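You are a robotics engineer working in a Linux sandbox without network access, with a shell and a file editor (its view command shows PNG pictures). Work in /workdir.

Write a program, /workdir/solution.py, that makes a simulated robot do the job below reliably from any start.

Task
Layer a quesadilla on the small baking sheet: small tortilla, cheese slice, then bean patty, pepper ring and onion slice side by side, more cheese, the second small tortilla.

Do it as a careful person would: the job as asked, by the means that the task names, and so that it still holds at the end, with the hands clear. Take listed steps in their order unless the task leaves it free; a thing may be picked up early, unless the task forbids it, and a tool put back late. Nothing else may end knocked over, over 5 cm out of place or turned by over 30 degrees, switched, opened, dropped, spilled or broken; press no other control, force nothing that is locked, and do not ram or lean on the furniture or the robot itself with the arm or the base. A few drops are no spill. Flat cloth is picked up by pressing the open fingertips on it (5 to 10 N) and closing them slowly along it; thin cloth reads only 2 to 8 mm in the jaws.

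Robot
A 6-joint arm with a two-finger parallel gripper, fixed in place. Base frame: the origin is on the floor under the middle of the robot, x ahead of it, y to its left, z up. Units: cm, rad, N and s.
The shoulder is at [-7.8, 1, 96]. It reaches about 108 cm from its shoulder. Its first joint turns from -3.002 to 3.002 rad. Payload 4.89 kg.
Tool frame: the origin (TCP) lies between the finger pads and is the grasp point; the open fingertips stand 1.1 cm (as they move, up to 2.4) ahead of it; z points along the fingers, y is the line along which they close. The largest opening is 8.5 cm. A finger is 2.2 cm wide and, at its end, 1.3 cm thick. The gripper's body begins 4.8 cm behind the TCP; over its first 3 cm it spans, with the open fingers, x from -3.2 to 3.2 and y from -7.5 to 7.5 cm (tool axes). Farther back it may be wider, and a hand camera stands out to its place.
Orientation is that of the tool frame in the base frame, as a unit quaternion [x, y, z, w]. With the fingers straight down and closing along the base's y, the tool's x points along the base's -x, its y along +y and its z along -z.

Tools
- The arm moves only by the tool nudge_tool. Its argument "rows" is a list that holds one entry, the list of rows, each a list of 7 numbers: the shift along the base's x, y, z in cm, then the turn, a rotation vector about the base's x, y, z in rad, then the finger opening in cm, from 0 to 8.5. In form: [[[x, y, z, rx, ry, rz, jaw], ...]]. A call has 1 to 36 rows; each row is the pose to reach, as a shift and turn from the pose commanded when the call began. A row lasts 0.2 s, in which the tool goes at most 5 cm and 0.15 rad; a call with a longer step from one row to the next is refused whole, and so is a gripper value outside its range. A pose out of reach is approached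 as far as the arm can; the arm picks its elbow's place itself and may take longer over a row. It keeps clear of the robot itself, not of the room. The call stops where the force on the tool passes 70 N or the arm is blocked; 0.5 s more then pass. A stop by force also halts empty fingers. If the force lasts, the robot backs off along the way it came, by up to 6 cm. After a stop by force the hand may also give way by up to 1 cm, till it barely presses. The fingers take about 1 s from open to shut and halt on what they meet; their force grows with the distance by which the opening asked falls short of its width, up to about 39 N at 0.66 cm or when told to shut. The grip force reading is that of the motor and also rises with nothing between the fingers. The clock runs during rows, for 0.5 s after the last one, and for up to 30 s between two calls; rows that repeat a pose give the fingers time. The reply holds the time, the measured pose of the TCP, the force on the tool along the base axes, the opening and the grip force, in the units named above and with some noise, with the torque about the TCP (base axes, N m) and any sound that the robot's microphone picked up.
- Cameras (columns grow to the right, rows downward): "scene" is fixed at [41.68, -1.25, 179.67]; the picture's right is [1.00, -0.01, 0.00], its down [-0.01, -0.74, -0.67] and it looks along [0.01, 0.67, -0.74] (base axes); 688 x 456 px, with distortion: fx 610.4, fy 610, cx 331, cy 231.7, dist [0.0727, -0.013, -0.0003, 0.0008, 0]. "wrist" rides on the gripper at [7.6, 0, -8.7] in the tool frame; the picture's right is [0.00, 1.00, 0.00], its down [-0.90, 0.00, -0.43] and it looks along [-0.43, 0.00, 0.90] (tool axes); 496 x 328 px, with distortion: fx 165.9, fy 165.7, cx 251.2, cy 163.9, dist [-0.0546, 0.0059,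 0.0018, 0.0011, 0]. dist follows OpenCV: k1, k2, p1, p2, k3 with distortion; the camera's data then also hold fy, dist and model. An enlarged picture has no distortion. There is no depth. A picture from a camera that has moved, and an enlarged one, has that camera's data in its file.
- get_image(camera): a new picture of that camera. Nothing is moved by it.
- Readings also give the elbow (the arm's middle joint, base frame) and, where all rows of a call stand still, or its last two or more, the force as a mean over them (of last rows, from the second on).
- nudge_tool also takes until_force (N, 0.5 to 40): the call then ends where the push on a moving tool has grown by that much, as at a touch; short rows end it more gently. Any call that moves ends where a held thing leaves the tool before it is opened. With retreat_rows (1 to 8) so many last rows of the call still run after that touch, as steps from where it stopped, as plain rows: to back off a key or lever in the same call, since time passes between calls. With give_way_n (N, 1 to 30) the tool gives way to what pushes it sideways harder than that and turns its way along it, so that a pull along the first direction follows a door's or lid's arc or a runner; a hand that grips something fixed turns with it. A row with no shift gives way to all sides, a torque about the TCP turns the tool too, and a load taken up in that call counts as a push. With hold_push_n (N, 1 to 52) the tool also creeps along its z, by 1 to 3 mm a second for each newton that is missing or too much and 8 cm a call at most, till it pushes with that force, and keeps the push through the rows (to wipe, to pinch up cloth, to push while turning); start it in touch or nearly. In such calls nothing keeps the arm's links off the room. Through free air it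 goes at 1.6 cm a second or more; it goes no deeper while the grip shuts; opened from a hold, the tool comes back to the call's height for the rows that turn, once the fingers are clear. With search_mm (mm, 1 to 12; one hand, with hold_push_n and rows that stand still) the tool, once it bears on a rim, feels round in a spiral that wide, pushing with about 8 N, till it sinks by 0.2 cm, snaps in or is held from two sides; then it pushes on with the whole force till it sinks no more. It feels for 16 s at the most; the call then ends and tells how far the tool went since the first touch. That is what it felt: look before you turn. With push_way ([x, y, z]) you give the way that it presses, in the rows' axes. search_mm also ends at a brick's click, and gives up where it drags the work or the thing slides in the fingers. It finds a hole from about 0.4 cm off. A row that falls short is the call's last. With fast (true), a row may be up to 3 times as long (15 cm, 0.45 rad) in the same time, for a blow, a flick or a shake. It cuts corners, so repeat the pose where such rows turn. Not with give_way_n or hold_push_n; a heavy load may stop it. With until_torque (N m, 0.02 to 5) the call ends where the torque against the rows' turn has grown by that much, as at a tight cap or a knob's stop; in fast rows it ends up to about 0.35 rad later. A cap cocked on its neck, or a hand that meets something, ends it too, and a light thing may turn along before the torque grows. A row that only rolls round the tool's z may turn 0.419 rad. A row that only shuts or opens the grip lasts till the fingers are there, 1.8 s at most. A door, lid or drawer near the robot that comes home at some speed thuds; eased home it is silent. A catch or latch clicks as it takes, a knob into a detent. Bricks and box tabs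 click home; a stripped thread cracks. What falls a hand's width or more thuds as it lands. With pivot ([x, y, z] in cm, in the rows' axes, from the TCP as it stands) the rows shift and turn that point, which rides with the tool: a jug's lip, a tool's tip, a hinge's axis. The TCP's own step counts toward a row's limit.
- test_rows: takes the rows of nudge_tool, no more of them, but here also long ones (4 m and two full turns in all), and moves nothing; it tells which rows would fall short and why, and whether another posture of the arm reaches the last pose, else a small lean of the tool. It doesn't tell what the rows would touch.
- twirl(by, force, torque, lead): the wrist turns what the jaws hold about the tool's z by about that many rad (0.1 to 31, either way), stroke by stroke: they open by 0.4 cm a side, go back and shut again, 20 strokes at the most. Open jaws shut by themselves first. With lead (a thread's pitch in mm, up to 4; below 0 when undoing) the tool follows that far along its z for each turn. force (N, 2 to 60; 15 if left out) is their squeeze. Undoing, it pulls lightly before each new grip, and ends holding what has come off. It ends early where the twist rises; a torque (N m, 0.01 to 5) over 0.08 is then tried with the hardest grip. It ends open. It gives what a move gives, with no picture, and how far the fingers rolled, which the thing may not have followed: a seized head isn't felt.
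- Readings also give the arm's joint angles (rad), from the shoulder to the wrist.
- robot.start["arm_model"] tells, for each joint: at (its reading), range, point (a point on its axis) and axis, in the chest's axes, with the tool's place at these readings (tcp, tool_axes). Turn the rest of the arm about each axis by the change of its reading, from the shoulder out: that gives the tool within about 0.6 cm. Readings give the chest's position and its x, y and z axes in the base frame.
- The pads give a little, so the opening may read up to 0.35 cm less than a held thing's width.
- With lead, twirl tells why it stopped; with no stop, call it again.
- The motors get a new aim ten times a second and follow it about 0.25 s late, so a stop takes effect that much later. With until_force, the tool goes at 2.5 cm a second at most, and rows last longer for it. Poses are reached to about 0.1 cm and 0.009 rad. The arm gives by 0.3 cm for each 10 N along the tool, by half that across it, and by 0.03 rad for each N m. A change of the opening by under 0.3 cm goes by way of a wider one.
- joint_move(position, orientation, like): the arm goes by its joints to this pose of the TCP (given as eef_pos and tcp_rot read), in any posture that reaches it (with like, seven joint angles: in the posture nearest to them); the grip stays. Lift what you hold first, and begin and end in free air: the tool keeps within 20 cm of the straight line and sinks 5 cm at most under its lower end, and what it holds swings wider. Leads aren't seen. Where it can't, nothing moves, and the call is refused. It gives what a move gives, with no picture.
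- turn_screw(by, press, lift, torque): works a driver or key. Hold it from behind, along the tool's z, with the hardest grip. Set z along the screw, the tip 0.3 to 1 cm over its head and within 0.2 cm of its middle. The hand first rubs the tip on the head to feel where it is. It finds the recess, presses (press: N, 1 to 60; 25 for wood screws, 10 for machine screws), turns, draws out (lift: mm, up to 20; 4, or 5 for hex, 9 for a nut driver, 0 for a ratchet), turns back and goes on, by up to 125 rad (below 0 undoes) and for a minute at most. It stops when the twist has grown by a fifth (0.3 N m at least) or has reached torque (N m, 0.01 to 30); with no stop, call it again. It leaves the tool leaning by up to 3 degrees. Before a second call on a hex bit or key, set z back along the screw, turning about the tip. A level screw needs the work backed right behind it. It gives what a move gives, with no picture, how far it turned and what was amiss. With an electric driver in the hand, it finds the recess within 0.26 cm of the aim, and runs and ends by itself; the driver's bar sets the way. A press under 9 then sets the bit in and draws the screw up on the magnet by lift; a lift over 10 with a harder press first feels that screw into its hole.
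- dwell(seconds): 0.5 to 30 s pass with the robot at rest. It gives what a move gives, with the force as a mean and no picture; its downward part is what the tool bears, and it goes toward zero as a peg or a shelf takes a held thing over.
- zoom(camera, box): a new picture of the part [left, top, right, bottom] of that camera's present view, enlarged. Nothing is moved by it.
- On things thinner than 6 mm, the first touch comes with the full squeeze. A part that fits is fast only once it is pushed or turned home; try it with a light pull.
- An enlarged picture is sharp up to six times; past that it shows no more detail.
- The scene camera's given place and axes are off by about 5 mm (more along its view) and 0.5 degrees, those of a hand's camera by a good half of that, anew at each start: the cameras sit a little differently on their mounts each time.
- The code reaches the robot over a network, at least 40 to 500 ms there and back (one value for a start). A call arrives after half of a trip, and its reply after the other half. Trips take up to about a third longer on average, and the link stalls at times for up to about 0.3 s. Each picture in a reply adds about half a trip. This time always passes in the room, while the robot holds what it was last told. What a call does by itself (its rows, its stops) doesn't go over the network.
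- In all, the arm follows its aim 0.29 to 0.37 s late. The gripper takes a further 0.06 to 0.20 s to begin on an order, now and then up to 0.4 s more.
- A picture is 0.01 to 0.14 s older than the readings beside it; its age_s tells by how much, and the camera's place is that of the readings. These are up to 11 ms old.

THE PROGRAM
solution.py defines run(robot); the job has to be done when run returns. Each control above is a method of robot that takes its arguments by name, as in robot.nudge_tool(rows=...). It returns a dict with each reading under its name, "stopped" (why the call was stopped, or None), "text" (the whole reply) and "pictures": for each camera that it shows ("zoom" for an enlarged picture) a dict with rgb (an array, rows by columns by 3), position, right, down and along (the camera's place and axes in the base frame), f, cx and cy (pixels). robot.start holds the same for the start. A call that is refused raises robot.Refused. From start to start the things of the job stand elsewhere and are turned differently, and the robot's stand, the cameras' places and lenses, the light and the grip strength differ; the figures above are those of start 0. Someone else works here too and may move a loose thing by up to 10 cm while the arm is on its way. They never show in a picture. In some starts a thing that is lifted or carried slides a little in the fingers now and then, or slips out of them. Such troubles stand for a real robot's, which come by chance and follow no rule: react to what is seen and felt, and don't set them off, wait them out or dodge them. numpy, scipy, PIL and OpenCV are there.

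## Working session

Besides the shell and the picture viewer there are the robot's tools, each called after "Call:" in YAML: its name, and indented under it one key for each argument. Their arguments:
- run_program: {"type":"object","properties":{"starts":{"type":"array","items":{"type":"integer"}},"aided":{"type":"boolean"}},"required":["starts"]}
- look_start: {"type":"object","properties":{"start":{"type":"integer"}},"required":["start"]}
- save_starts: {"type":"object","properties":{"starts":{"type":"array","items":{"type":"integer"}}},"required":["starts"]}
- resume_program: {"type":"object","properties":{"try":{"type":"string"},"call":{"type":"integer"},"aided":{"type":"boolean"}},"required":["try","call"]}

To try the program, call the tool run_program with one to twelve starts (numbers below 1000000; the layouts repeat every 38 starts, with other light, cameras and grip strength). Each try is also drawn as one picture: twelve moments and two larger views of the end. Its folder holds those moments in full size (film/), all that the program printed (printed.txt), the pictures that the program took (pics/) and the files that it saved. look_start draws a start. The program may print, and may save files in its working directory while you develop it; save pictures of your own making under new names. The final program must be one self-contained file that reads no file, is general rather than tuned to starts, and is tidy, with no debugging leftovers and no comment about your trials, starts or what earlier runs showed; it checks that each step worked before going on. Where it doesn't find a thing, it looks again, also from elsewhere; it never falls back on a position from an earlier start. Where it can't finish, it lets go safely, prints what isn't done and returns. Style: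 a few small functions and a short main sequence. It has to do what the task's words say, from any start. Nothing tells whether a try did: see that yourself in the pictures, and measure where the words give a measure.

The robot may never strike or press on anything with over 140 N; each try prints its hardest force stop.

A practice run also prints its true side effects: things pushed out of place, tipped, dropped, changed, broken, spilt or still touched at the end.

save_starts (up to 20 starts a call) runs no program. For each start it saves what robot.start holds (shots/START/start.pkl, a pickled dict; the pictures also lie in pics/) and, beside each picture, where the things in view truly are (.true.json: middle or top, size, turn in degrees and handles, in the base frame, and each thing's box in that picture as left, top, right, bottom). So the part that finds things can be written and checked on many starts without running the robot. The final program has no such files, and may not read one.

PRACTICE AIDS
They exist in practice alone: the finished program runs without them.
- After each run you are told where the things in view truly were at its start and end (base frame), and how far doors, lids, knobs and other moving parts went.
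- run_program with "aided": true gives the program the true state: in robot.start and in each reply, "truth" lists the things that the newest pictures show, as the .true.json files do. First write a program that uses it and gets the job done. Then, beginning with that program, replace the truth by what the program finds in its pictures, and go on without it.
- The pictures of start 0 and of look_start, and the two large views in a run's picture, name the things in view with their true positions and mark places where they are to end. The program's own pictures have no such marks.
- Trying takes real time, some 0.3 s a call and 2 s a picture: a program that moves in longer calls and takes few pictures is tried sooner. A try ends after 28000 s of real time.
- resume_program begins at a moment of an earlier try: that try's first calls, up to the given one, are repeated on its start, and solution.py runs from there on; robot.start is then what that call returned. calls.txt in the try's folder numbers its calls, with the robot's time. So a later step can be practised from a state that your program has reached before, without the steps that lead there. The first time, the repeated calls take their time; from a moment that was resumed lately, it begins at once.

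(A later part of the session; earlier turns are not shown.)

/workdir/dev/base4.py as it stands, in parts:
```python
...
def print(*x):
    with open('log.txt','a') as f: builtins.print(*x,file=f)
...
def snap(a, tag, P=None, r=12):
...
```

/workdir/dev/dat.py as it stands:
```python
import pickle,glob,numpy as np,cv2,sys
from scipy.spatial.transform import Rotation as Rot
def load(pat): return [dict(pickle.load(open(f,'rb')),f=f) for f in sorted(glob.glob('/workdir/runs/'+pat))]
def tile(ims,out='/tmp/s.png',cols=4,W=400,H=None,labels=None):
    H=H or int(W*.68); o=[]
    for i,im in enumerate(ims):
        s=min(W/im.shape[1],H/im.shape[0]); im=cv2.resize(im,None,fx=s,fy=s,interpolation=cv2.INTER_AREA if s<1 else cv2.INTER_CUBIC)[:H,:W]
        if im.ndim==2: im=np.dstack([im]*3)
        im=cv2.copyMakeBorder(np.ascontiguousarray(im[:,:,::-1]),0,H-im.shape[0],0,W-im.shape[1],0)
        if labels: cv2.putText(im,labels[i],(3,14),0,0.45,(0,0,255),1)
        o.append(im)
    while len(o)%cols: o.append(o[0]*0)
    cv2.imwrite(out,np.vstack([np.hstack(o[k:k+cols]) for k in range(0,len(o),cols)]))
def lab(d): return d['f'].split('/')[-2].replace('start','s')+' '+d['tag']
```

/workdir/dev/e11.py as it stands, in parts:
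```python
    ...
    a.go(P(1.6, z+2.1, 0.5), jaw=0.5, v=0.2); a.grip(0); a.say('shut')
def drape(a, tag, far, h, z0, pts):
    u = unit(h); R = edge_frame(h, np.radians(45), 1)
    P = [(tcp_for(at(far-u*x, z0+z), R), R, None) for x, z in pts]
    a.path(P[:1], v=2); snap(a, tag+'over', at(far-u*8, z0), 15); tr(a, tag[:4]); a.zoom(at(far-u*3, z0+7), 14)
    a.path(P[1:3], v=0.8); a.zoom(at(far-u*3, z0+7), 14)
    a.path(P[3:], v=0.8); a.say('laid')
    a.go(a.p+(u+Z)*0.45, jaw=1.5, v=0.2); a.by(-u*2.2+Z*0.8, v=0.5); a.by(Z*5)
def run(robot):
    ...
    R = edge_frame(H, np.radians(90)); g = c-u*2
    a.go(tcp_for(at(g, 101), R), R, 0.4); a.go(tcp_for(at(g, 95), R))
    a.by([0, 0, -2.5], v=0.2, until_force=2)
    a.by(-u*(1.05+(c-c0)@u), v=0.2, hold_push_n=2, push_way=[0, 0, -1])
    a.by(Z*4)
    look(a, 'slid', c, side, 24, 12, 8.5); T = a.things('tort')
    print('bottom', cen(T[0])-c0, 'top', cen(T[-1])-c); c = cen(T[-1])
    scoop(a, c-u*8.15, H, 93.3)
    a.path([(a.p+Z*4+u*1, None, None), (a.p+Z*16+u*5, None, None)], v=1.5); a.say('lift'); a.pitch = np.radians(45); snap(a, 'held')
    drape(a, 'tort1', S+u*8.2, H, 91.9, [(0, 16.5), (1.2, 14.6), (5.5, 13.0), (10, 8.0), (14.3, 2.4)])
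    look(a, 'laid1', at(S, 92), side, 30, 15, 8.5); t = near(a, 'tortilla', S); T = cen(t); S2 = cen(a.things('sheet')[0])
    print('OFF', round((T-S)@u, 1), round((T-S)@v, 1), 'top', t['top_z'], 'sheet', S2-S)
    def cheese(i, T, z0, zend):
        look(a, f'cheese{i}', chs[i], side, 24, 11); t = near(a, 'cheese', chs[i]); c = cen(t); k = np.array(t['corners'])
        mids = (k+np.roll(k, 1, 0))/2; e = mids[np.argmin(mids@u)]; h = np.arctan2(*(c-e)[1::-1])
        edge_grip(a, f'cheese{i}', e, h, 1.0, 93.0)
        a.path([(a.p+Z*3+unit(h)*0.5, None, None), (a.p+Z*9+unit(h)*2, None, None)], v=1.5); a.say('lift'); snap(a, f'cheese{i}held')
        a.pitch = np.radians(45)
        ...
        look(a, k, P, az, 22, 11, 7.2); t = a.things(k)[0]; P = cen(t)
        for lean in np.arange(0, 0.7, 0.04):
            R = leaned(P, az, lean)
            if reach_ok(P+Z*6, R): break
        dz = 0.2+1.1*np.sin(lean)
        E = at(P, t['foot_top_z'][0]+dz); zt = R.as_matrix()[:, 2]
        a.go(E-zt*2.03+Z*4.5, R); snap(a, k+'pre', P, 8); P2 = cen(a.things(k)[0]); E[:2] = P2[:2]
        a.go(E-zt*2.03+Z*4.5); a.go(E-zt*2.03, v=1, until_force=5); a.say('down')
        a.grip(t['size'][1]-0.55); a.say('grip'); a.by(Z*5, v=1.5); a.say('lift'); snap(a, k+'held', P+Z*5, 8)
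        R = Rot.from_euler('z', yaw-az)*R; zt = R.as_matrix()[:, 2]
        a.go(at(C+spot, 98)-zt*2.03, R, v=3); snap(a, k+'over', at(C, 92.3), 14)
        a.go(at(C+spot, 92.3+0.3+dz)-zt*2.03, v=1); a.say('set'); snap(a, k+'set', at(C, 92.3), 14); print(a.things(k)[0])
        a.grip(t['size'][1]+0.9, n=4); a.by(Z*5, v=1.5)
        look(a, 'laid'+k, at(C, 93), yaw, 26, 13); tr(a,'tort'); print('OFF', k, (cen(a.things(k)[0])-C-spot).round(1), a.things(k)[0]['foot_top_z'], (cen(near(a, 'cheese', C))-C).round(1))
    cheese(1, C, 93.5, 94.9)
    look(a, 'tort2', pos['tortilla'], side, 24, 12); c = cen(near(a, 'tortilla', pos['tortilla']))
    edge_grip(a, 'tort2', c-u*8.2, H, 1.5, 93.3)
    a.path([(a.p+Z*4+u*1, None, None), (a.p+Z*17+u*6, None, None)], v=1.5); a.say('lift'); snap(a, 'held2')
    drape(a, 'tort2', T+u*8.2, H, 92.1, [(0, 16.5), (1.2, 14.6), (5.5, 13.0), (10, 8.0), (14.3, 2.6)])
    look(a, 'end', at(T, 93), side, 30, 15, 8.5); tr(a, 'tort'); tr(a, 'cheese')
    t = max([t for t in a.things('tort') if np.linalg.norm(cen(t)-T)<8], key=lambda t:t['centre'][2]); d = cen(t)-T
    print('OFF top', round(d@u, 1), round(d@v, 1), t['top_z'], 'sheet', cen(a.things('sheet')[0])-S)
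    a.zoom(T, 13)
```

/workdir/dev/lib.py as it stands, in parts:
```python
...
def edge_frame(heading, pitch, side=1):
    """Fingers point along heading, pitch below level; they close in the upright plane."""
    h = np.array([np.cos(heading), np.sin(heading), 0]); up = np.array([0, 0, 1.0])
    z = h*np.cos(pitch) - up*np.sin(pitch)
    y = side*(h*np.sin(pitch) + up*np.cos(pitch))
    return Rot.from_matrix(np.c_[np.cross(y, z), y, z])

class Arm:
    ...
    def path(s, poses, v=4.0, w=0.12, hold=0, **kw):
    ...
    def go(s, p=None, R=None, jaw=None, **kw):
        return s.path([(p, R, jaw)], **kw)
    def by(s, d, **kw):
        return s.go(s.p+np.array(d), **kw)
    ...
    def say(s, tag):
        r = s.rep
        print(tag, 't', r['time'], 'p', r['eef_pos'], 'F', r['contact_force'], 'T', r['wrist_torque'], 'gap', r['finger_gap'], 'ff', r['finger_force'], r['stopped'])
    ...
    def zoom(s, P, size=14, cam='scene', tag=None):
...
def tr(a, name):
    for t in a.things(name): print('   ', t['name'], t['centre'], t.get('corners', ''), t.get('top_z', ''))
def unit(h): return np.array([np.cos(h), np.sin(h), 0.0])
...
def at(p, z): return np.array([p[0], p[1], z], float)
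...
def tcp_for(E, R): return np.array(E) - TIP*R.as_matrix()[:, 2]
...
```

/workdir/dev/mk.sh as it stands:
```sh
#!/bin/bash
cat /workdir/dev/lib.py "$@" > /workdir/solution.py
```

```bash
cd /workdir/dev; python - <<'EOF'
s=open('e11.py').read()
a=s.index('def drape'); b=s.index('def run')
s=s[:a]+'''def drape(a, tag, C, h, z0, pts):
    u = unit(h); far = C+u*8.2
    P = []
    for x, z, p in pts:
        R = edge_frame(h, np.radians(p), 1); P.append((tcp_for(at(far-u*x, z0+z), R), R, None))
    a.path(P[:1], v=2, w=0.08); a.say('hang'); print('ERR', (a.p-P[0][0]).round(1), (a.R*P[0][1].inv()).magnitude().round(2), a.rep['joint angles']); snap(a, tag+'over'); tr(a, tag[:4]); a.zoom(at(far-u*3, z0+7), 14)
    a.path(P[1:3], v=0.8, w=0.05); a.zoom(at(far-u*3, z0+7), 14)
    a.path(P[3:], v=0.8, w=0.05); a.say('laid'); print('ERR', (a.p-P[-1][0]).round(1), (a.R*P[-1][1].inv()).magnitude().round(2), a.rep['joint angles'])
    a.go(a.p+(u+Z)*0.45, jaw=1.5, v=0.2); a.by(-u*2.2+Z*0.8, v=0.5); a.by(Z*8)
'''+s[b:]
s=s.replace("drape(a, 'tort1', S+u*8.2, H, 91.9, [(0, 16.5), (1.2, 14.6), (5.5, 13.0), (10, 8.0), (14.3, 2.4)])","drape(a, 'tort1', S, side, 91.9, [(0, 16.8, 105), (0.6, 14.0, 105), (4.8, 11.5, 95), (10, 6.8, 65), (14.5, 2.6, 45)])")
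s=s.replace("drape(a, 'tort2', T+u*8.2, H, 92.1, [(0, 16.5), (1.2, 14.6), (5.5, 13.0), (10, 8.0), (14.3, 2.6)])","drape(a, 'tort2', T, side, 92.1, [(0, 17.5, 105), (0.6, 14.0, 105), (4.8, 11.8, 95), (10, 7.2, 65), (14.5, 2.6, 45)])")
s=s.replace("a.path([(a.p+Z*4+u*1, None, None), (a.p+Z*16+u*5, None, None)], v=1.5)","a.path([(a.p+Z*4+u*1, None, None), (a.p+Z*18+u*5, None, None)], v=1.5)")
s=s.replace("92.3+0.3+dz","92.3+0.9+dz").replace("a.say('grip'); a.by","a.say('grip'); snap(a, k+'grip', P, 8); a.by")
s=s.replace("snap(a, k+'over', at(C, 92.3), 14)","snap(a, k+'over', at(C, 92.3), 14); snap(a, k+'held2', at(C+spot, 98-dz+0.6), 8)")
open('e12.py','w').write(s)
EOF
./mk.sh base4.py e12.py
```

```text
(no output)
```

Call:
run_program:
  starts: [27,8,24,18,20,21]
  aided: true

```text
start 27: the program crashed; ended at 49 s after 25 calls; force stops 0; side effects: q tortilla is still touched; picture: runs/016_start27/film.png
truly, at the start (base frame, cm): small tortilla middle [37.5, 85.4, 93.3]; small tortilla middle [38.0, 85.8, 93.5]; cheese slice middle [59.6, 45.4, 93.0]; cheese slice middle [67.5, 39.9, 93.0]; red pepper ring middle [66.2, 57.6, 93.5], turned -15.0 degrees; onion slice middle [68.2, 49.4, 93.5], turned -35.0 degrees; black bean patty middle [76.5, 50.4, 93.5], turned -35.0 degrees; small baking sheet middle [49.7, 67.8, 92.3], turned -46.0 degrees; chopping board middle [67.5, 48.4, 92.2], turned -35.0 degrees
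truly, at the end (base frame, cm): small tortilla middle [37.3, 85.0, 93.3]; small tortilla middle [55.6, 61.7, 102.0]; cheese slice middle [59.6, 45.4, 93.0]; cheese slice middle [67.5, 39.9, 93.0]; red pepper ring middle [66.2, 57.6, 93.5], turned -15.0 degrees; onion slice middle [68.2, 49.4, 93.5], turned -35.0 degrees; black bean patty middle [76.5, 50.4, 93.5], turned -35.0 degrees; small baking sheet middle [49.7, 67.8, 92.3], turned -46.0 degrees; chopping board middle [67.5, 48.4, 92.2], turned -35.0 degrees; turner middle [75.8, 68.7, 92.5], turned -45.0 degrees; cereal bowl middle [75.7, 86.3, 94.9], turned -45.0 degrees; serving plate middle [57.8, 100.3, 92.7], turned -45.0 degrees; trivet middle [93.7, 73.2, 92.4], turned -45.0 degrees; sponge middle [95.5, 51.6, 93.1]
truly, parts that move: narrow cupboard drawer slides from 0 (shut) to 475 (open) mm: 0 at the start, 0 to 0 on the way, 0 at the end
Traceback (most recent call last):
  File "solution.py", line 155, in run
    drape(a, 'tort1', S, side, 91.9, [(0, 16.8, 105), (0.6, 14.0, 105), (4.8, 11.5, 95), (10, 6.8, 65), (14.5, 2.6, 45)])
    ~~~~~^^^^^^^^^^^^^^^^^^^^^^^^^^^^^^^^^^^^^^^^^^^^^^^^^^^^^^^^^^^^^^^^^^^^^^^^^^^^^^^^^^^^^^^^^^^^^^^^^^^^^^^^^^^^^^^^
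  File "solution.py", line 133, in drape
    a.path(P[:1], v=2, w=0.08); a.say('hang'); print('ERR', (a.p-P[0][0]).round(1), (a.R*P[0][1].inv()).magnitude().round(2), a.rep['joint angles']); snap(a, tag+'over'); tr(a, tag[:4]); a.zoom(at(far-u*3, z0+7), 14)
                                                                                    ^^^^^^^^^^^^^^^^^^^^^^^^^^^^^^^^^^^^^
AttributeError: 'float' object has no attribute 'round'

start 8: the program crashed; ended at 55 s after 25 calls; force stops 0; side effects: q tortilla is still touched; picture: runs/016_start8/film.png
truly, at the start (base frame, cm): small tortilla middle [32.8, 86.1, 93.3]; small tortilla middle [33.3, 86.5, 93.5]; cheese slice middle [58.5, 51.7, 93.0]; cheese slice middle [62.0, 42.8, 93.0]; red pepper ring middle [70.8, 58.1, 93.5], turned -49.0 degrees; onion slice middle [67.9, 50.2, 93.5], turned -69.0 degrees; black bean patty middle [75.4, 46.4, 93.5], turned -69.0 degrees; small baking sheet middle [48.6, 68.2, 92.3], turned -47.0 degrees; chopping board middle [66.8, 49.8, 92.2], turned -69.0 degrees
truly, at the end (base frame, cm): small tortilla middle [32.8, 86.1, 93.3]; small tortilla middle [54.3, 62.0, 101.8]; cheese slice middle [58.5, 51.7, 93.0]; cheese slice middle [62.0, 42.8, 93.0]; red pepper ring middle [70.8, 58.1, 93.5], turned -49.0 degrees; onion slice middle [67.9, 50.2, 93.5], turned -69.0 degrees; black bean patty middle [75.4, 46.4, 93.5], turned -69.0 degrees; small baking sheet middle [48.6, 68.2, 92.3], turned -47.0 degrees; chopping board middle [66.8, 49.8, 92.2], turned -69.0 degrees; turner middle [75.8, 68.7, 92.5], turned -45.0 degrees; cereal bowl middle [75.7, 86.3, 94.9], turned -45.0 degrees; serving plate middle [57.8, 100.3, 92.7], turned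 -45.0 degrees; trivet middle [93.7, 73.2, 92.4], turned -45.0 degrees
truly, parts that move: narrow cupboard drawer slides from 0 (shut) to 475 (open) mm: 0 at the start, 0 to 0 on the way, 0 at the end
Traceback (most recent call last):
  File "solution.py", line 155, in run
    drape(a, 'tort1', S, side, 91.9, [(0, 16.8, 105), (0.6, 14.0, 105), (4.8, 11.5, 95), (10, 6.8, 65), (14.5, 2.6, 45)])
    ~~~~~^^^^^^^^^^^^^^^^^^^^^^^^^^^^^^^^^^^^^^^^^^^^^^^^^^^^^^^^^^^^^^^^^^^^^^^^^^^^^^^^^^^^^^^^^^^^^^^^^^^^^^^^^^^^^^^^
  File "solution.py", line 133, in drape
    a.path(P[:1], v=2, w=0.08); a.say('hang'); print('ERR', (a.p-P[0][0]).round(1), (a.R*P[0][1].inv()).magnitude().round(2), a.rep['joint angles']); snap(a, tag+'over'); tr(a, tag[:4]); a.zoom(at(far-u*3, z0+7), 14)
                                                                                    ^^^^^^^^^^^^^^^^^^^^^^^^^^^^^^^^^^^^^
AttributeError: 'float' object has no attribute 'round'

start 24: the program crashed; ended at 51 s after 25 calls; force stops 0; side effects: q tortilla is still touched; picture: runs/016_start24/film.png
truly, at the start (base frame, cm): small tortilla middle [33.5, 65.6, 93.3]; small tortilla middle [33.9, 66.0, 93.5]; cheese slice middle [55.3, 26.2, 93.0]; cheese slice middle [61.0, 18.4, 93.0]; red pepper ring middle [65.6, 35.6, 93.5], turned -34.0 degrees; onion slice middle [64.8, 27.2, 93.5], turned -54.0 degrees; black bean patty middle [73.0, 25.4, 93.5], turned -54.0 degrees; small baking sheet middle [46.1, 44.9, 92.3], turned -48.0 degrees; round board middle [33.7, 65.8, 92.4], turned -48.0 degrees
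truly, at the end (base frame, cm): small tortilla middle [33.5, 65.6, 93.3]; small tortilla middle [52.0, 38.2, 101.8]; cheese slice middle [55.3, 26.2, 93.0]; cheese slice middle [61.0, 18.4, 93.0]; red pepper ring middle [65.6, 35.6, 93.5], turned -34.0 degrees; onion slice middle [64.8, 27.2, 93.5], turned -54.0 degrees; black bean patty middle [73.0, 25.4, 93.5], turned -54.0 degrees; small baking sheet middle [46.1, 44.9, 92.3], turned -48.0 degrees; chopping board middle [63.8, 26.4, 92.2], turned -54.0 degrees; turner middle [75.8, 47.5, 92.5], turned -45.0 degrees; round board middle [33.7, 65.8, 92.4], turned -48.0 degrees; cereal bowl middle [75.6, 65.1, 94.9], turned -45.0 degrees
truly, parts that move: narrow cupboard drawer slides from 0 (shut) to 475 (open) mm: 0 at the start, 0 to 0 on the way, 0 at the end
Traceback (most recent call last):
  File "solution.py", line 155, in run
    drape(a, 'tort1', S, side, 91.9, [(0, 16.8, 105), (0.6, 14.0, 105), (4.8, 11.5, 95), (10, 6.8, 65), (14.5, 2.6, 45)])
    ~~~~~^^^^^^^^^^^^^^^^^^^^^^^^^^^^^^^^^^^^^^^^^^^^^^^^^^^^^^^^^^^^^^^^^^^^^^^^^^^^^^^^^^^^^^^^^^^^^^^^^^^^^^^^^^^^^^^^
  File "solution.py", line 133, in drape
    a.path(P[:1], v=2, w=0.08); a.say('hang'); print('ERR', (a.p-P[0][0]).round(1), (a.R*P[0][1].inv()).magnitude().round(2), a.rep['joint angles']); snap(a, tag+'over'); tr(a, tag[:4]); a.zoom(at(far-u*3, z0+7), 14)
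                                                                                    ^^^^^^^^^^^^^^^^^^^^^^^^^^^^^^^^^^^^^
AttributeError: 'float' object has no attribute 'round'

start 18: the program crashed; ended at 56 s after 25 calls; force stops 0; side effects: q tortilla is still touched; picture: runs/016_start18/film.png
truly, at the start (base frame, cm): small tortilla middle [34.4, 81.4, 93.3]; small tortilla middle [34.8, 81.8, 93.5]; cheese slice middle [60.4, 48.3, 93.0]; cheese slice middle [65.2, 40.0, 93.0]; red pepper ring middle [71.6, 56.5, 93.5], turned -40.0 degrees; onion slice middle [69.9, 48.2, 93.5], turned -60.0 degrees; black bean patty middle [77.9, 45.5, 93.5], turned -60.0 degrees; small baking sheet middle [48.2, 63.1, 92.3], turned -42.0 degrees
truly, at the end (base frame, cm): small tortilla middle [34.4, 81.4, 93.3]; small tortilla middle [54.5, 57.1, 101.6]; cheese slice middle [60.4, 48.3, 93.0]; cheese slice middle [65.2, 40.0, 93.0]; red pepper ring middle [71.6, 56.5, 93.5], turned -40.0 degrees; onion slice middle [69.9, 48.2, 93.5], turned -60.0 degrees; black bean patty middle [77.9, 45.5, 93.5], turned -60.0 degrees; small baking sheet middle [48.2, 63.1, 92.3], turned -42.0 degrees; chopping board middle [68.8, 47.6, 92.2], turned -60.0 degrees; turner middle [79.3, 65.2, 92.5], turned -45.0 degrees; cereal bowl middle [79.2, 82.8, 94.9], turned -45.0 degrees; serving plate middle [61.3, 96.8, 92.7], turned -45.0 degrees
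truly, parts that move: narrow cupboard drawer slides from 0 (shut) to 475 (open) mm: 0 at the start, 0 to 0 on the way, 0 at the end
Traceback (most recent call last):
  File "solution.py", line 155, in run
    drape(a, 'tort1', S, side, 91.9, [(0, 16.8, 105), (0.6, 14.0, 105), (4.8, 11.5, 95), (10, 6.8, 65), (14.5, 2.6, 45)])
    ~~~~~^^^^^^^^^^^^^^^^^^^^^^^^^^^^^^^^^^^^^^^^^^^^^^^^^^^^^^^^^^^^^^^^^^^^^^^^^^^^^^^^^^^^^^^^^^^^^^^^^^^^^^^^^^^^^^^^
  File "solution.py", line 133, in drape
    a.path(P[:1], v=2, w=0.08); a.say('hang'); print('ERR', (a.p-P[0][0]).round(1), (a.R*P[0][1].inv()).magnitude().round(2), a.rep['joint angles']); snap(a, tag+'over'); tr(a, tag[:4]); a.zoom(at(far-u*3, z0+7), 14)
                                                                                    ^^^^^^^^^^^^^^^^^^^^^^^^^^^^^^^^^^^^^
AttributeError: 'float' object has no attribute 'round'

start 20: the program crashed; ended at 45 s after 25 calls; force stops 0; side effects: q tortilla is still touched; picture: runs/016_start20/film.png
truly, at the start (base frame, cm): small tortilla middle [22.9, 81.0, 93.3]; small tortilla middle [23.5, 81.1, 93.5]; cheese slice middle [50.6, 40.6, 93.0]; cheese slice middle [58.5, 35.2, 93.0]; red pepper ring middle [57.0, 52.9, 93.5], turned -14.0 degrees; onion slice middle [59.1, 44.7, 93.5], turned -34.0 degrees; black bean patty middle [67.5, 45.8, 93.5], turned -34.0 degrees; small baking sheet middle [39.2, 62.8, 92.3], turned -46.0 degrees; chopping board middle [58.4, 43.7, 92.2], turned -34.0 degrees
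truly, at the end (base frame, cm): small tortilla middle [22.9, 81.0, 93.3]; small tortilla middle [45.4, 55.9, 101.8]; cheese slice middle [50.6, 40.6, 93.0]; cheese slice middle [58.5, 35.2, 93.0]; red pepper ring middle [57.0, 52.9, 93.5], turned -14.0 degrees; onion slice middle [59.1, 44.7, 93.5], turned -34.0 degrees; black bean patty middle [67.5, 45.8, 93.5], turned -34.0 degrees; small baking sheet middle [39.2, 62.8, 92.3], turned -46.0 degrees; chopping board middle [58.4, 43.7, 92.2], turned -34.0 degrees; turner middle [68.7, 61.7, 92.5], turned -45.0 degrees; cereal bowl middle [68.6, 79.2, 94.9], turned -45.0 degrees; serving plate middle [50.7, 93.2, 92.7], turned -45.0 degrees
truly, parts that move: narrow cupboard drawer slides from 0 (shut) to 475 (open) mm: 0 at the start, 0 to 0 on the way, 0 at the end
Traceback (most recent call last):
  File "solution.py", line 155, in run
    drape(a, 'tort1', S, side, 91.9, [(0, 16.8, 105), (0.6, 14.0, 105), (4.8, 11.5, 95), (10, 6.8, 65), (14.5, 2.6, 45)])
    ~~~~~^^^^^^^^^^^^^^^^^^^^^^^^^^^^^^^^^^^^^^^^^^^^^^^^^^^^^^^^^^^^^^^^^^^^^^^^^^^^^^^^^^^^^^^^^^^^^^^^^^^^^^^^^^^^^^^^
  File "solution.py", line 133, in drape
    a.path(P[:1], v=2, w=0.08); a.say('hang'); print('ERR', (a.p-P[0][0]).round(1), (a.R*P[0][1].inv()).magnitude().round(2), a.rep['joint angles']); snap(a, tag+'over'); tr(a, tag[:4]); a.zoom(at(far-u*3, z0+7), 14)
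                                                                                    ^^^^^^^^^^^^^^^^^^^^^^^^^^^^^^^^^^^^^
AttributeError: 'float' object has no attribute 'round'

start 21: the program crashed; ended at 46 s after 25 calls; force stops 0; side effects: q tortilla is still touched; picture: runs/016_start21/film.png
truly, at the start (base frame, cm): small tortilla middle [19.9, 74.3, 93.3]; small tortilla middle [20.3, 74.7, 93.5]; cheese slice middle [48.2, 44.3, 93.0]; cheese slice middle [52.8, 35.9, 93.0]; red pepper ring middle [59.7, 52.2, 93.5], turned -42.0 degrees; onion slice middle [57.7, 44.0, 93.5], turned -62.0 degrees; black bean patty middle [65.6, 41.0, 93.5], turned -62.0 degrees; small baking sheet middle [38.9, 61.6, 92.3], turned -48.0 degrees; chopping board middle [56.7, 43.4, 92.2], turned -62.0 degrees
truly, at the end (base frame, cm): small tortilla middle [19.9, 74.3, 93.3]; small tortilla middle [44.5, 55.0, 101.9]; cheese slice middle [48.2, 44.3, 93.0]; cheese slice middle [52.8, 35.9, 93.0]; red pepper ring middle [59.7, 52.2, 93.5], turned -42.0 degrees; onion slice middle [57.7, 44.0, 93.5], turned -62.0 degrees; black bean patty middle [65.6, 41.0, 93.5], turned -62.0 degrees; small baking sheet middle [38.9, 61.6, 92.3], turned -48.0 degrees; chopping board middle [56.7, 43.4, 92.2], turned -62.0 degrees; turner middle [68.7, 61.7, 92.5], turned -45.0 degrees; cereal bowl middle [68.6, 79.2, 94.9], turned -45.0 degrees; serving plate middle [50.8, 93.2, 92.7], turned -45.0 degrees
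truly, parts that move: narrow cupboard drawer slides from 0 (shut) to 475 (open) mm: 0 at the start, 0 to 0 on the way, 0 at the end
Traceback (most recent call last):
  File "solution.py", line 155, in run
    drape(a, 'tort1', S, side, 91.9, [(0, 16.8, 105), (0.6, 14.0, 105), (4.8, 11.5, 95), (10, 6.8, 65), (14.5, 2.6, 45)])
    ~~~~~^^^^^^^^^^^^^^^^^^^^^^^^^^^^^^^^^^^^^^^^^^^^^^^^^^^^^^^^^^^^^^^^^^^^^^^^^^^^^^^^^^^^^^^^^^^^^^^^^^^^^^^^^^^^^^^^
  File "solution.py", line 133, in drape
    a.path(P[:1], v=2, w=0.08); a.say('hang'); print('ERR', (a.p-P[0][0]).round(1), (a.R*P[0][1].inv()).magnitude().round(2), a.rep['joint angles']); snap(a, tag+'over'); tr(a, tag[:4]); a.zoom(at(far-u*3, z0+7), 14)
                                                                                    ^^^^^^^^^^^^^^^^^^^^^^^^^^^^^^^^^^^^^
AttributeError: 'float' object has no attribute 'round'
```

```bash
cd /workdir/dev; sed -i 's/(a.R\*P\[0\]\[1\].inv()).magnitude().round(2)/round((a.R*P[0][1].inv()).magnitude(),2)/; s/(a.R\*P\[-1\]\[1\].inv()).magnitude().round(2)/round((a.R*P[-1][1].inv()).magnitude(),2)/' e12.py; grep -c "magnitude().round" e12.py; ./mk.sh base4.py e12.py
```

```text
0
```

Call:
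run_program:
  starts: [27,8,24,18,20,21]
  aided: true

```text
start 27: the program ran to its end; ended at 248 s after 153 calls; force stops 0; side effects: none; picture: runs/017_start27/film.png
truly, at the start (base frame, cm): small tortilla middle [37.5, 85.4, 93.3]; small tortilla middle [38.0, 85.8, 93.5]; cheese slice middle [59.6, 45.4, 93.0]; cheese slice middle [67.5, 39.9, 93.0]; red pepper ring middle [66.2, 57.6, 93.5], turned -15.0 degrees; onion slice middle [68.2, 49.4, 93.5], turned -35.0 degrees; black bean patty middle [76.5, 50.4, 93.5], turned -35.0 degrees; small baking sheet middle [49.7, 67.8, 92.3], turned -46.0 degrees; chopping board middle [67.5, 48.4, 92.2], turned -35.0 degrees
truly, at the end (base frame, cm): small tortilla middle [37.0, 84.7, 93.3]; small tortilla middle [54.5, 64.1, 92.3]; cheese slice middle [53.6, 61.7, 92.8]; cheese slice middle [54.0, 61.9, 94.3]; red pepper ring middle [57.6, 61.4, 93.9], turned -106.0 degrees; onion slice middle [51.1, 59.5, 93.5], turned -38.0 degrees; black bean patty middle [53.5, 65.5, 93.3], turned -28.0 degrees; small baking sheet middle [49.7, 67.8, 92.3], turned -46.0 degrees; chopping board middle [67.6, 48.7, 92.2], turned -35.0 degrees; turner middle [75.8, 68.7, 92.5], turned -45.0 degrees; cereal bowl middle [75.7, 86.3, 94.9], turned -45.0 degrees; trivet middle [93.7, 73.2, 92.4], turned -45.0 degrees
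truly, parts that move: narrow cupboard drawer slides from 0 (shut) to 475 (open) mm: 0 at the start, 0 to 0 on the way, 0 at the end; right wide cupboard door turns from 0 (shut) to 108 (open) degrees: 0 at the start, 0 to 0 on the way, 0 at the end

start 8: the program ran to its end; ended at 274 s after 153 calls; force stops 0; side effects: none; picture: runs/017_start8/film.png
truly, at the start (base frame, cm): small tortilla middle [32.8, 86.1, 93.3]; small tortilla middle [33.3, 86.5, 93.5]; cheese slice middle [58.5, 51.7, 93.0]; cheese slice middle [62.0, 42.8, 93.0]; red pepper ring middle [70.8, 58.1, 93.5], turned -49.0 degrees; onion slice middle [67.9, 50.2, 93.5], turned -69.0 degrees; black bean patty middle [75.4, 46.4, 93.5], turned -69.0 degrees; small baking sheet middle [48.6, 68.2, 92.3], turned -47.0 degrees; chopping board middle [66.8, 49.8, 92.2], turned -69.0 degrees
truly, at the end (base frame, cm): small tortilla middle [57.1, 59.1, 93.5]; small tortilla middle [53.1, 63.7, 92.3]; cheese slice middle [52.8, 63.5, 92.7]; cheese slice middle [53.6, 63.6, 94.2]; red pepper ring middle [57.0, 63.2, 93.9], turned -141.0 degrees; onion slice middle [51.2, 61.6, 93.4], turned -65.0 degrees; black bean patty middle [53.1, 67.3, 93.1], turned -63.0 degrees; small baking sheet middle [48.6, 68.2, 92.3], turned -47.0 degrees; chopping board middle [67.0, 49.9, 92.2], turned -69.0 degrees; turner middle [75.8, 68.7, 92.5], turned -45.0 degrees; cereal bowl middle [75.7, 86.3, 94.9], turned -45.0 degrees; round board middle [33.0, 86.3, 92.4], turned -54.0 degrees; trivet middle [93.7, 73.2, 92.4], turned -45.0 degrees
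truly, parts that move: narrow cupboard drawer slides from 0 (shut) to 475 (open) mm: 0 at the start, 0 to 0 on the way, 0 at the end

start 24: the program ran to its end; ended at 245 s after 153 calls; force stops 0; side effects: none; picture: runs/017_start24/film.png
truly, at the start (base frame, cm): small tortilla middle [33.5, 65.6, 93.3]; small tortilla middle [33.9, 66.0, 93.5]; cheese slice middle [55.3, 26.2, 93.0]; cheese slice middle [61.0, 18.4, 93.0]; red pepper ring middle [65.6, 35.6, 93.5], turned -34.0 degrees; onion slice middle [64.8, 27.2, 93.5], turned -54.0 degrees; black bean patty middle [73.0, 25.4, 93.5], turned -54.0 degrees; small baking sheet middle [46.1, 44.9, 92.3], turned -48.0 degrees; round board middle [33.7, 65.8, 92.4], turned -48.0 degrees
truly, at the end (base frame, cm): small tortilla middle [45.7, 44.3, 93.3]; small tortilla middle [44.6, 45.4, 92.0]; small baking sheet middle [46.1, 44.9, 92.3], turned -48.0 degrees; chopping board middle [64.0, 26.6, 92.2], turned -54.0 degrees; round board middle [33.7, 65.8, 92.4], turned -48.0 degrees; turner middle [75.8, 47.5, 92.5], turned -45.0 degrees; cereal bowl middle [75.6, 65.1, 94.9], turned -45.0 degrees; serving plate middle [57.8, 79.1, 92.7], turned -45.0 degrees
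truly, parts that move: narrow cupboard drawer slides from 0 (shut) to 475 (open) mm: 0 at the start, 0 to 0 on the way, 0 at the end; left wide cupboard door turns from 0 (shut) to 108 (open) degrees: 0 at the start, 0 to 0 on the way, 0 at the end; right wide cupboard door turns from 0 (shut) to 108 (open) degrees: 0 at the start, 0 to 0 on the way, 0 at the end

start 18: the program ran to its end; ended at 270 s after 153 calls; force stops 0; side effects: none; picture: runs/017_start18/film.png
truly, at the start (base frame, cm): small tortilla middle [34.4, 81.4, 93.3]; small tortilla middle [34.8, 81.8, 93.5]; cheese slice middle [60.4, 48.3, 93.0]; cheese slice middle [65.2, 40.0, 93.0]; red pepper ring middle [71.6, 56.5, 93.5], turned -40.0 degrees; onion slice middle [69.9, 48.2, 93.5], turned -60.0 degrees; black bean patty middle [77.9, 45.5, 93.5], turned -60.0 degrees; small baking sheet middle [48.2, 63.1, 92.3], turned -42.0 degrees
truly, at the end (base frame, cm): small tortilla middle [55.6, 59.0, 93.6]; small tortilla middle [52.9, 61.0, 92.3]; cheese slice middle [52.5, 60.6, 94.1]; black bean patty middle [52.1, 64.8, 93.1], turned -45.0 degrees; small baking sheet middle [48.2, 63.1, 92.3], turned -42.0 degrees; chopping board middle [69.0, 47.7, 92.2], turned -60.0 degrees; turner middle [79.3, 65.2, 92.5], turned -45.0 degrees; round board middle [34.6, 81.6, 92.4], turned -39.0 degrees; cereal bowl middle [79.2, 82.8, 94.9], turned -45.0 degrees; serving plate middle [61.3, 96.8, 92.7], turned -45.0 degrees
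truly, parts that move: narrow cupboard drawer slides from 0 (shut) to 475 (open) mm: 0 at the start, 0 to 0 on the way, 0 at the end

start 20: the program ran to its end; ended at 217 s after 153 calls; force stops 0; side effects: none; picture: runs/017_start20/film.png
truly, at the start (base frame, cm): small tortilla middle [22.9, 81.0, 93.3]; small tortilla middle [23.5, 81.1, 93.5]; cheese slice middle [50.6, 40.6, 93.0]; cheese slice middle [58.5, 35.2, 93.0]; red pepper ring middle [57.0, 52.9, 93.5], turned -14.0 degrees; onion slice middle [59.1, 44.7, 93.5], turned -34.0 degrees; black bean patty middle [67.5, 45.8, 93.5], turned -34.0 degrees; small baking sheet middle [39.2, 62.8, 92.3], turned -46.0 degrees; chopping board middle [58.4, 43.7, 92.2], turned -34.0 degrees
truly, at the end (base frame, cm): small tortilla middle [44.8, 56.3, 93.6]; small tortilla middle [42.9, 58.4, 92.1]; cheese slice middle [43.2, 58.5, 92.5]; cheese slice middle [43.3, 58.5, 93.9]; black bean patty middle [42.7, 62.2, 92.9], turned -27.0 degrees; small baking sheet middle [39.2, 62.8, 92.3], turned -46.0 degrees; chopping board middle [58.5, 43.8, 92.2], turned -34.0 degrees; turner middle [68.7, 61.7, 92.5], turned -45.0 degrees; cereal bowl middle [68.6, 79.2, 94.9], turned -45.0 degrees; round board middle [23.2, 81.1, 92.4], turned -82.0 degrees; serving plate middle [50.7, 93.2, 92.7], turned -45.0 degrees
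truly, parts that move: narrow cupboard drawer slides from 0 (shut) to 475 (open) mm: 0 at the start, 0 to 0 on the way, 0 at the end; left wide cupboard door turns from 0 (shut) to 108 (open) degrees: 0 at the start, 0 to 0 on the way, 0 at the end; right wide cupboard door turns from 0 (shut) to 108 (open) degrees: 0 at the start, 0 to 0 on the way, 0 at the end

start 21: the program ran to its end; ended at 223 s after 153 calls; force stops 0; side effects: none; picture: runs/017_start21/film.png
truly, at the start (base frame, cm): small tortilla middle [19.9, 74.3, 93.3]; small tortilla middle [20.3, 74.7, 93.5]; cheese slice middle [48.2, 44.3, 93.0]; cheese slice middle [52.8, 35.9, 93.0]; red pepper ring middle [59.7, 52.2, 93.5], turned -42.0 degrees; onion slice middle [57.7, 44.0, 93.5], turned -62.0 degrees; black bean patty middle [65.6, 41.0, 93.5], turned -62.0 degrees; small baking sheet middle [38.9, 61.6, 92.3], turned -48.0 degrees; chopping board middle [56.7, 43.4, 92.2], turned -62.0 degrees
truly, at the end (base frame, cm): small tortilla middle [46.6, 52.3, 94.0]; small tortilla middle [43.2, 56.3, 92.6]; cheese slice middle [42.6, 56.3, 94.3]; onion slice middle [40.7, 54.3, 93.4], turned -71.0 degrees; black bean patty middle [42.7, 59.3, 93.4], turned -48.0 degrees; small baking sheet middle [38.9, 61.6, 92.3], turned -48.0 degrees; chopping board middle [56.8, 43.5, 92.2], turned -62.0 degrees; turner middle [68.7, 61.7, 92.5], turned -45.0 degrees; round board middle [20.1, 74.5, 92.4], turned -43.0 degrees; cereal bowl middle [68.6, 79.2, 94.9], turned -45.0 degrees
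truly, parts that move: narrow cupboard drawer slides from 0 (shut) to 475 (open) mm: 0 at the start, 0 to 0 on the way, 0 at the end
```

```bash
cd /workdir/dev; for s in 27 8 24 18 20 21; do echo == $s; grep -E "OFF|ERR" ../runs/017_start$s/log.txt | cut -c1-75; done; python -c "
from dat import *
import glob,json
ims=[];L=[]
for s in (27,8,24,20):
  fs=[f for f in sorted(glob.glob(f'/workdir/runs/017_start{s}/pics/*zoom.json'))]
  fs=[f for f in fs if json.load(open(f))['position'][2]>150]
  for f in fs[:2]: ims.append(cv2.imread(f.replace('json','png'))[:,:,::-1]); L.append(str(s))
  for d in load(f'017_start{s}/d*tort1over.pkl')+load(f'017_start{s}/d*laid1.pkl'): ims.append(d['pic']['rgb']); L.append(lab(d))
tile(ims,cols=4,W=380,labels=L)
"
```

```text
== 27
ERR [-0.  0.  0.] 0.01 [0.641, 0.759, 0.0, 0.606, 1.325, 1.312, 3.005]
ERR [ 9.3 -9.7 10.1] 0.91 [0.723, 0.747, 0.0, 0.744, 1.485, 1.44, 3.06]
OFF 0.5 -6.3 top 94.1 sheet [0. 0. 0.]
OFF cheese -1.5 -1.0 93.6 [[59.7, 62.2, 93.2], [52.8, 66.6, 93.3], [48.4, 6
OFF patty [-0.  -0.   0.2] [92.4, 94.2] [-0.1  0.  -0.2]
OFF ring [-0.   0.1  0.8] [93.0, 94.7] [-0.4 -0.1 -0.2]
OFF onion [-0.2 -0.1  0.5] [92.3, 94.9] [-0.4 -0.2 -0.3]
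OFF cheese 0.1 0.1 94.9 [[59.6, 61.6, 94.1], [54.2, 67.6, 94.1], [48.4, 62.
ERR [0.1 0.  0. ] 0.0 [0.559, 0.785, 0.0, 0.534, 1.26, 1.311, 2.922]
ERR [ 7.7 -8.1  9.5] 0.82 [0.7, 0.756, 0.0, 0.733, 1.485, 1.531, 3.061]
OFF top 0.4 0.3 93.9 sheet [0. 0. 0.]
== 8
ERR [ 0. -0. -0.] 0.0 [0.649, 0.726, 0.0, 0.67, 1.365, 1.307, 3.037]
ERR [  9.9 -10.8  11. ] 0.97 [0.703, 0.723, 0.0, 0.764, 1.471, 1.388, 3.058
OFF 0.3 -6.7 top 94.4 sheet [0. 0. 0.]
OFF cheese 0.1 0.1 94.3 [[58.9, 63.8, 94.3], [53.4, 69.2, 92.4], [47.8, 63.
OFF patty [ 0.2 -0.   0.2] [92.4, 93.7] [0. 0. 0.]
OFF ring [0.1 0.  1.1] [93.2, 94.8] [-0.6 -0.1 -0.1]
OFF onion [-0.1 -0.1  0.6] [92.4, 94.6] [-0.6 -0.1 -0.2]
OFF cheese 0.1 -0.1 95.1 [[59.3, 63.6, 95.1], [53.8, 69.4, 93.7], [47.9, 63
ERR [ 0.   0.1 -0.1] 0.0 [0.565, 0.735, 0.0, 0.628, 1.316, 1.312, 2.95]
ERR [ 8.  -8.7 10.1] 0.87 [0.684, 0.724, 0.0, 0.773, 1.489, 1.484, 3.065]
OFF top -0.3 -5.7 95.2 sheet [0. 0. 0.]
== 24
ERR [0.  0.  0.1] 0.01 [0.368, 0.239, 0.0, 1.377, 1.515, 1.328, 2.761]
ERR [ 5.8 -6.6  7.4] 0.63 [0.665, 0.26, 0.0, 1.562, 1.836, 1.723, 3.065]
OFF -0.8 1.4 top 92.2 sheet [0. 0. 0.]
OFF cheese 0.2 -0.2 92.2 [[45.4, 51.1, 92.2], [39.2, 45.9, 92.2], [44.4, 39
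OFF patty [-0.1  0.1  0.7] [92.3, 93.5] [0. 0. 0.]
OFF ring [ 0.1 -0.   0.7] [92.3, 93.5] [0. 0. 0.]
OFF onion [-0.  -0.1  0.7] [92.3, 93.5] [0. 0. 0.]
OFF cheese 0.1 -0.1 93.7 [[45.5, 51.1, 93.6], [39.3, 45.9, 93.5], [44.5, 39
ERR [-0.1  0.1  0.1] 0.01 [0.389, 0.209, 0.0, 1.393, 1.511, 1.328, 2.782]
ERR [ 6.4 -6.9  8. ] 0.68 [0.658, 0.241, 0.0, 1.56, 1.813, 1.674, 3.061]
OFF top 0.1 -1.6 93.9 sheet [0. 0. 0.]
== 18
ERR [-0.2  0.1 -0.1] 0.0 [0.604, 0.634, 0.0, 0.82, 1.386, 1.314, 2.899]
ERR [ 8.1 -7.1  8.8] 0.78 [0.77, 0.634, 0.0, 0.965, 1.604, 1.58, 3.061]
OFF 1.4 -5.0 top 94.2 sheet [0. 0. 0.]
OFF cheese 0.1 0.1 94.2 [[58.3, 61.6, 94.2], [52.4, 66.6, 92.4], [47.2, 60.
OFF patty [-0.   0.2  0.2] [92.4, 93.7] [0. 0. 0.]
OFF ring [-0.3  0.3  1. ] [92.5, 95.3] [ 0.1  0.  -0.1]
OFF onion [-0.2 -0.3  0.5] [92.4, 94.3] [ 0.1  0.  -0.2]
OFF cheese -0.4 0.0 94.9 [[58.1, 61.2, 94.4], [51.9, 66.3, 93.7], [46.9, 60
ERR [-0.2  0.1  0.1] 0.0 [0.546, 0.702, 0.0, 0.674, 1.297, 1.319, 2.84]
ERR [ 6.7 -6.   7.7] 0.64 [0.773, 0.677, 0.0, 0.922, 1.609, 1.721, 3.061]
OFF top 0.5 -3.3 95.5 sheet [0. 0. 0.]
== 20
ERR [ 0.   0.  -0.1] 0.01 [0.675, 0.422, 0.0, 1.154, 1.55, 1.314, 3.04]
ERR [ 10.7 -11.2  11.4] 1.0 [0.707, 0.431, 0.0, 1.222, 1.635, 1.351, 3.063]
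OFF -0.2 -6.0 top 93.5 sheet [0. 0. 0.]
OFF cheese 0.1 0.1 93.7 [[48.9, 58.9, 93.1], [42.8, 64.2, 92.2], [37.5, 58.
OFF patty [-0.  -0.   0.3] [92.2, 93.7] [0. 0. 0.]
OFF ring [-0.   0.2  1. ] [92.3, 94.9] [ 0.   0.  -0.1]
OFF onion [0.  0.2 0.5] [92.3, 94.0] [ 0.   0.  -0.1]
OFF cheese 0.1 -0.2 94.6 [[43.7, 64.2, 93.6], [37.7, 58.7, 93.5], [43.2, 52
ERR [-0.1  0.1 -0. ] 0.01 [0.585, 0.407, 0.0, 1.145, 1.497, 1.311, 2.953]
ERR [ 8.6 -8.9 10.1] 0.89 [0.707, 0.428, 0.0, 1.244, 1.665, 1.471, 3.061]
OFF top -0.2 -2.6 94.7 sheet [0. 0. 0.]
== 21
ERR [-0.1 -0.  -0.1] 0.01 [0.661, 0.375, 0.0, 1.225, 1.581, 1.309, 3.061]
ERR [ 11.  -12.1  12.5] 1.04 [0.672, 0.389, 0.0, 1.257, 1.623, 1.321, 3.061
OFF -0.5 -6.1 top 94.0 sheet [0. 0. 0.]
OFF cheese -0.2 -0.6 94.1 [[45.0, 60.1, 92.8], [37.6, 56.6, 93.8], [42.0, 5
OFF patty [ 0.5 -0.2  0.7] [92.1, 95.2] [ 0.  -0.2 -0.1]
OFF ring [-0.   0.2  1. ] [93.1, 94.8] [ 1.1 -1.1  0.1]
OFF onion [0.2 0.1 0.8] [93.0, 94.4] [ 1.2 -1.1  0.1]
OFF cheese -0.0 0.1 95.3 [[43.4, 61.9, 94.5], [37.2, 56.7, 94.1], [42.4, 50
ERR [0.1 0.1 0. ] 0.01 [0.565, 0.356, 0.0, 1.215, 1.52, 1.309, 2.964]
ERR [  8.8 -10.   10.4] 0.92 [0.667, 0.372, 0.0, 1.319, 1.679, 1.438, 3.061
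OFF top 0.0 -5.9 95.2 sheet [0. 0. 0.]
```

View /tmp/s.png

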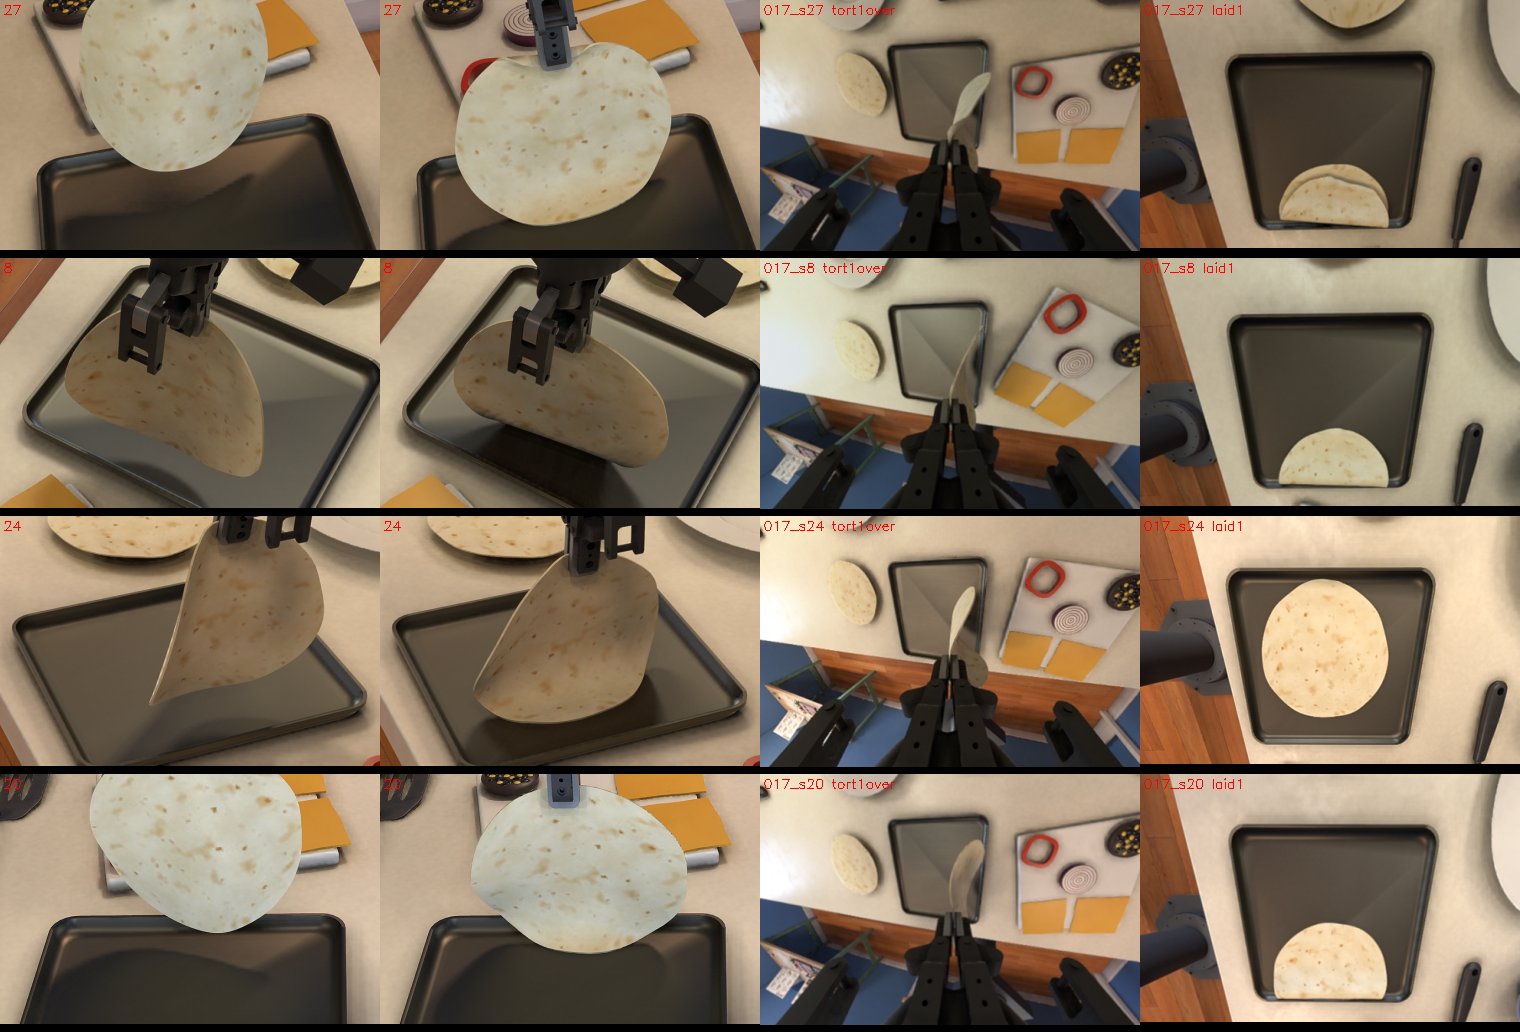

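```bash
cd /workdir/dev; tail -22 ../runs/017_start27/log.txt | cut -c1-170 | grep -vE "^ +(cheese|small)"; grep bottom ../runs/017_start*/log.txt | cut -c1-90; python -c "
from dat import *
D=load('017_start27/d*slid.pkl')+load('017_start27/d*under.pkl')+load('017_start27/d*tort2*.pkl')+load('017_start27/d*held2.pkl')[-1:]
tile([d['pic']['rgb'] for d in D],cols=3,W=380,labels=[lab(d) for d in D])
for d in D: print(d['tag'],[t['centre'] for t in d['truth'] if 'tort' in t['name']])
"
```

```text
over t 197.8 p [54.77, 62.51, 102.75] F [-0.1, -0.1, 0.1] T [0.01, -0.07, -0.01] gap 0.15 ff 42.0 None
laid t 201.5 p [50.96, 58.73, 96.56] F [-0.9, 1.4, -0.2] T [-0.02, -0.05, -0.03] gap 0.16 ff 43.4 None
  moved laidcheese1 onion slice [51.8, 59.8, 93.6] [51.1, 59.5, 93.5] 9
OFF cheese 0.1 0.1 94.9 [[59.6, 61.6, 94.1], [54.2, 67.6, 94.1], [48.4, 62.0, 93.6], [53.8, 56.2, 94.6]]
counter t 217.6 p [29.61, 77.65, 94.63] F [-0.2, -0.1, 1.2] T [0.02, 0.01, 0.02] gap 2.2 ff 0.0 stopped in row 7: the force on the tool changed by as much as was asked; t
  counter at 91.23512626584709
in t 219.8 p [31.44, 79.49, 94.79] F [-1.6, 0.3, 0.7] T [0.03, -0.02, -0.02] gap 2.2 ff 0.0 None
shut t 224.0 p [30.92, 78.95, 95.23] F [0.0, -0.5, -0.1] T [0.0, 0.0, 0.02] gap 0.0 ff 32.8 None
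lift t 227.5 p [35.23, 83.1, 112.12] F [-0.1, -0.5, 0.6] T [0.0, 0.01, 0.05] gap 0.0 ff 32.9 None
hang t 233.3 p [60.59, 57.27, 111.93] F [-1.3, -0.8, -1.0] T [0.01, 0.02, 0.01] gap 0.0 ff 32.7 None
ERR [0.1 0.  0. ] 0.0 [0.559, 0.785, 0.0, 0.534, 1.26, 1.311, 2.922]
laid t 239.0 p [56.54, 61.3, 105.91] F [0.2, 0.3, -0.5] T [-0.04, 0.04, 0.01] gap 0.0 ff 33.1 None
ERR [ 7.7 -8.1  9.5] 0.82 [0.7, 0.756, 0.0, 0.733, 1.485, 1.531, 3.061]
OFF top 0.4 0.3 93.9 sheet [0. 0. 0.]
../runs/017_start18/log.txt:bottom [0. 0. 0.] top [-1.  -1.1  0. ]
../runs/017_start20/log.txt:bottom [0. 0. 0.] top [-1.1 -1.1  0. ]
../runs/017_start21/log.txt:bottom [0. 0. 0.] top [-1.2 -1.1  0. ]
../runs/017_start24/log.txt:bottom [0. 0. 0.] top [-1.1 -1.1 -0.1]
../runs/017_start27/log.txt:bottom [-0.6 -0.7 -0.1] top [-1.1 -1.2 -0.1]
../runs/017_start8/log.txt:bottom [0. 0. 0.] top [-1.1 -1.2 -0.1]
slid [[36.9, 84.7, 93.2], [36.9, 84.6, 93.4]]
under [[36.9, 84.7, 93.3], [37.0, 84.7, 93.7]]
tort2 [[36.9, 84.7, 93.2], [54.5, 64.1, 92.3]]
tort2pre [[36.9, 84.7, 93.2], [54.5, 64.1, 92.3]]
tort2over [[37.0, 84.7, 93.3], [54.5, 64.1, 92.3]]
held2 [[37.0, 84.7, 93.3], [54.5, 64.1, 92.3]]
```

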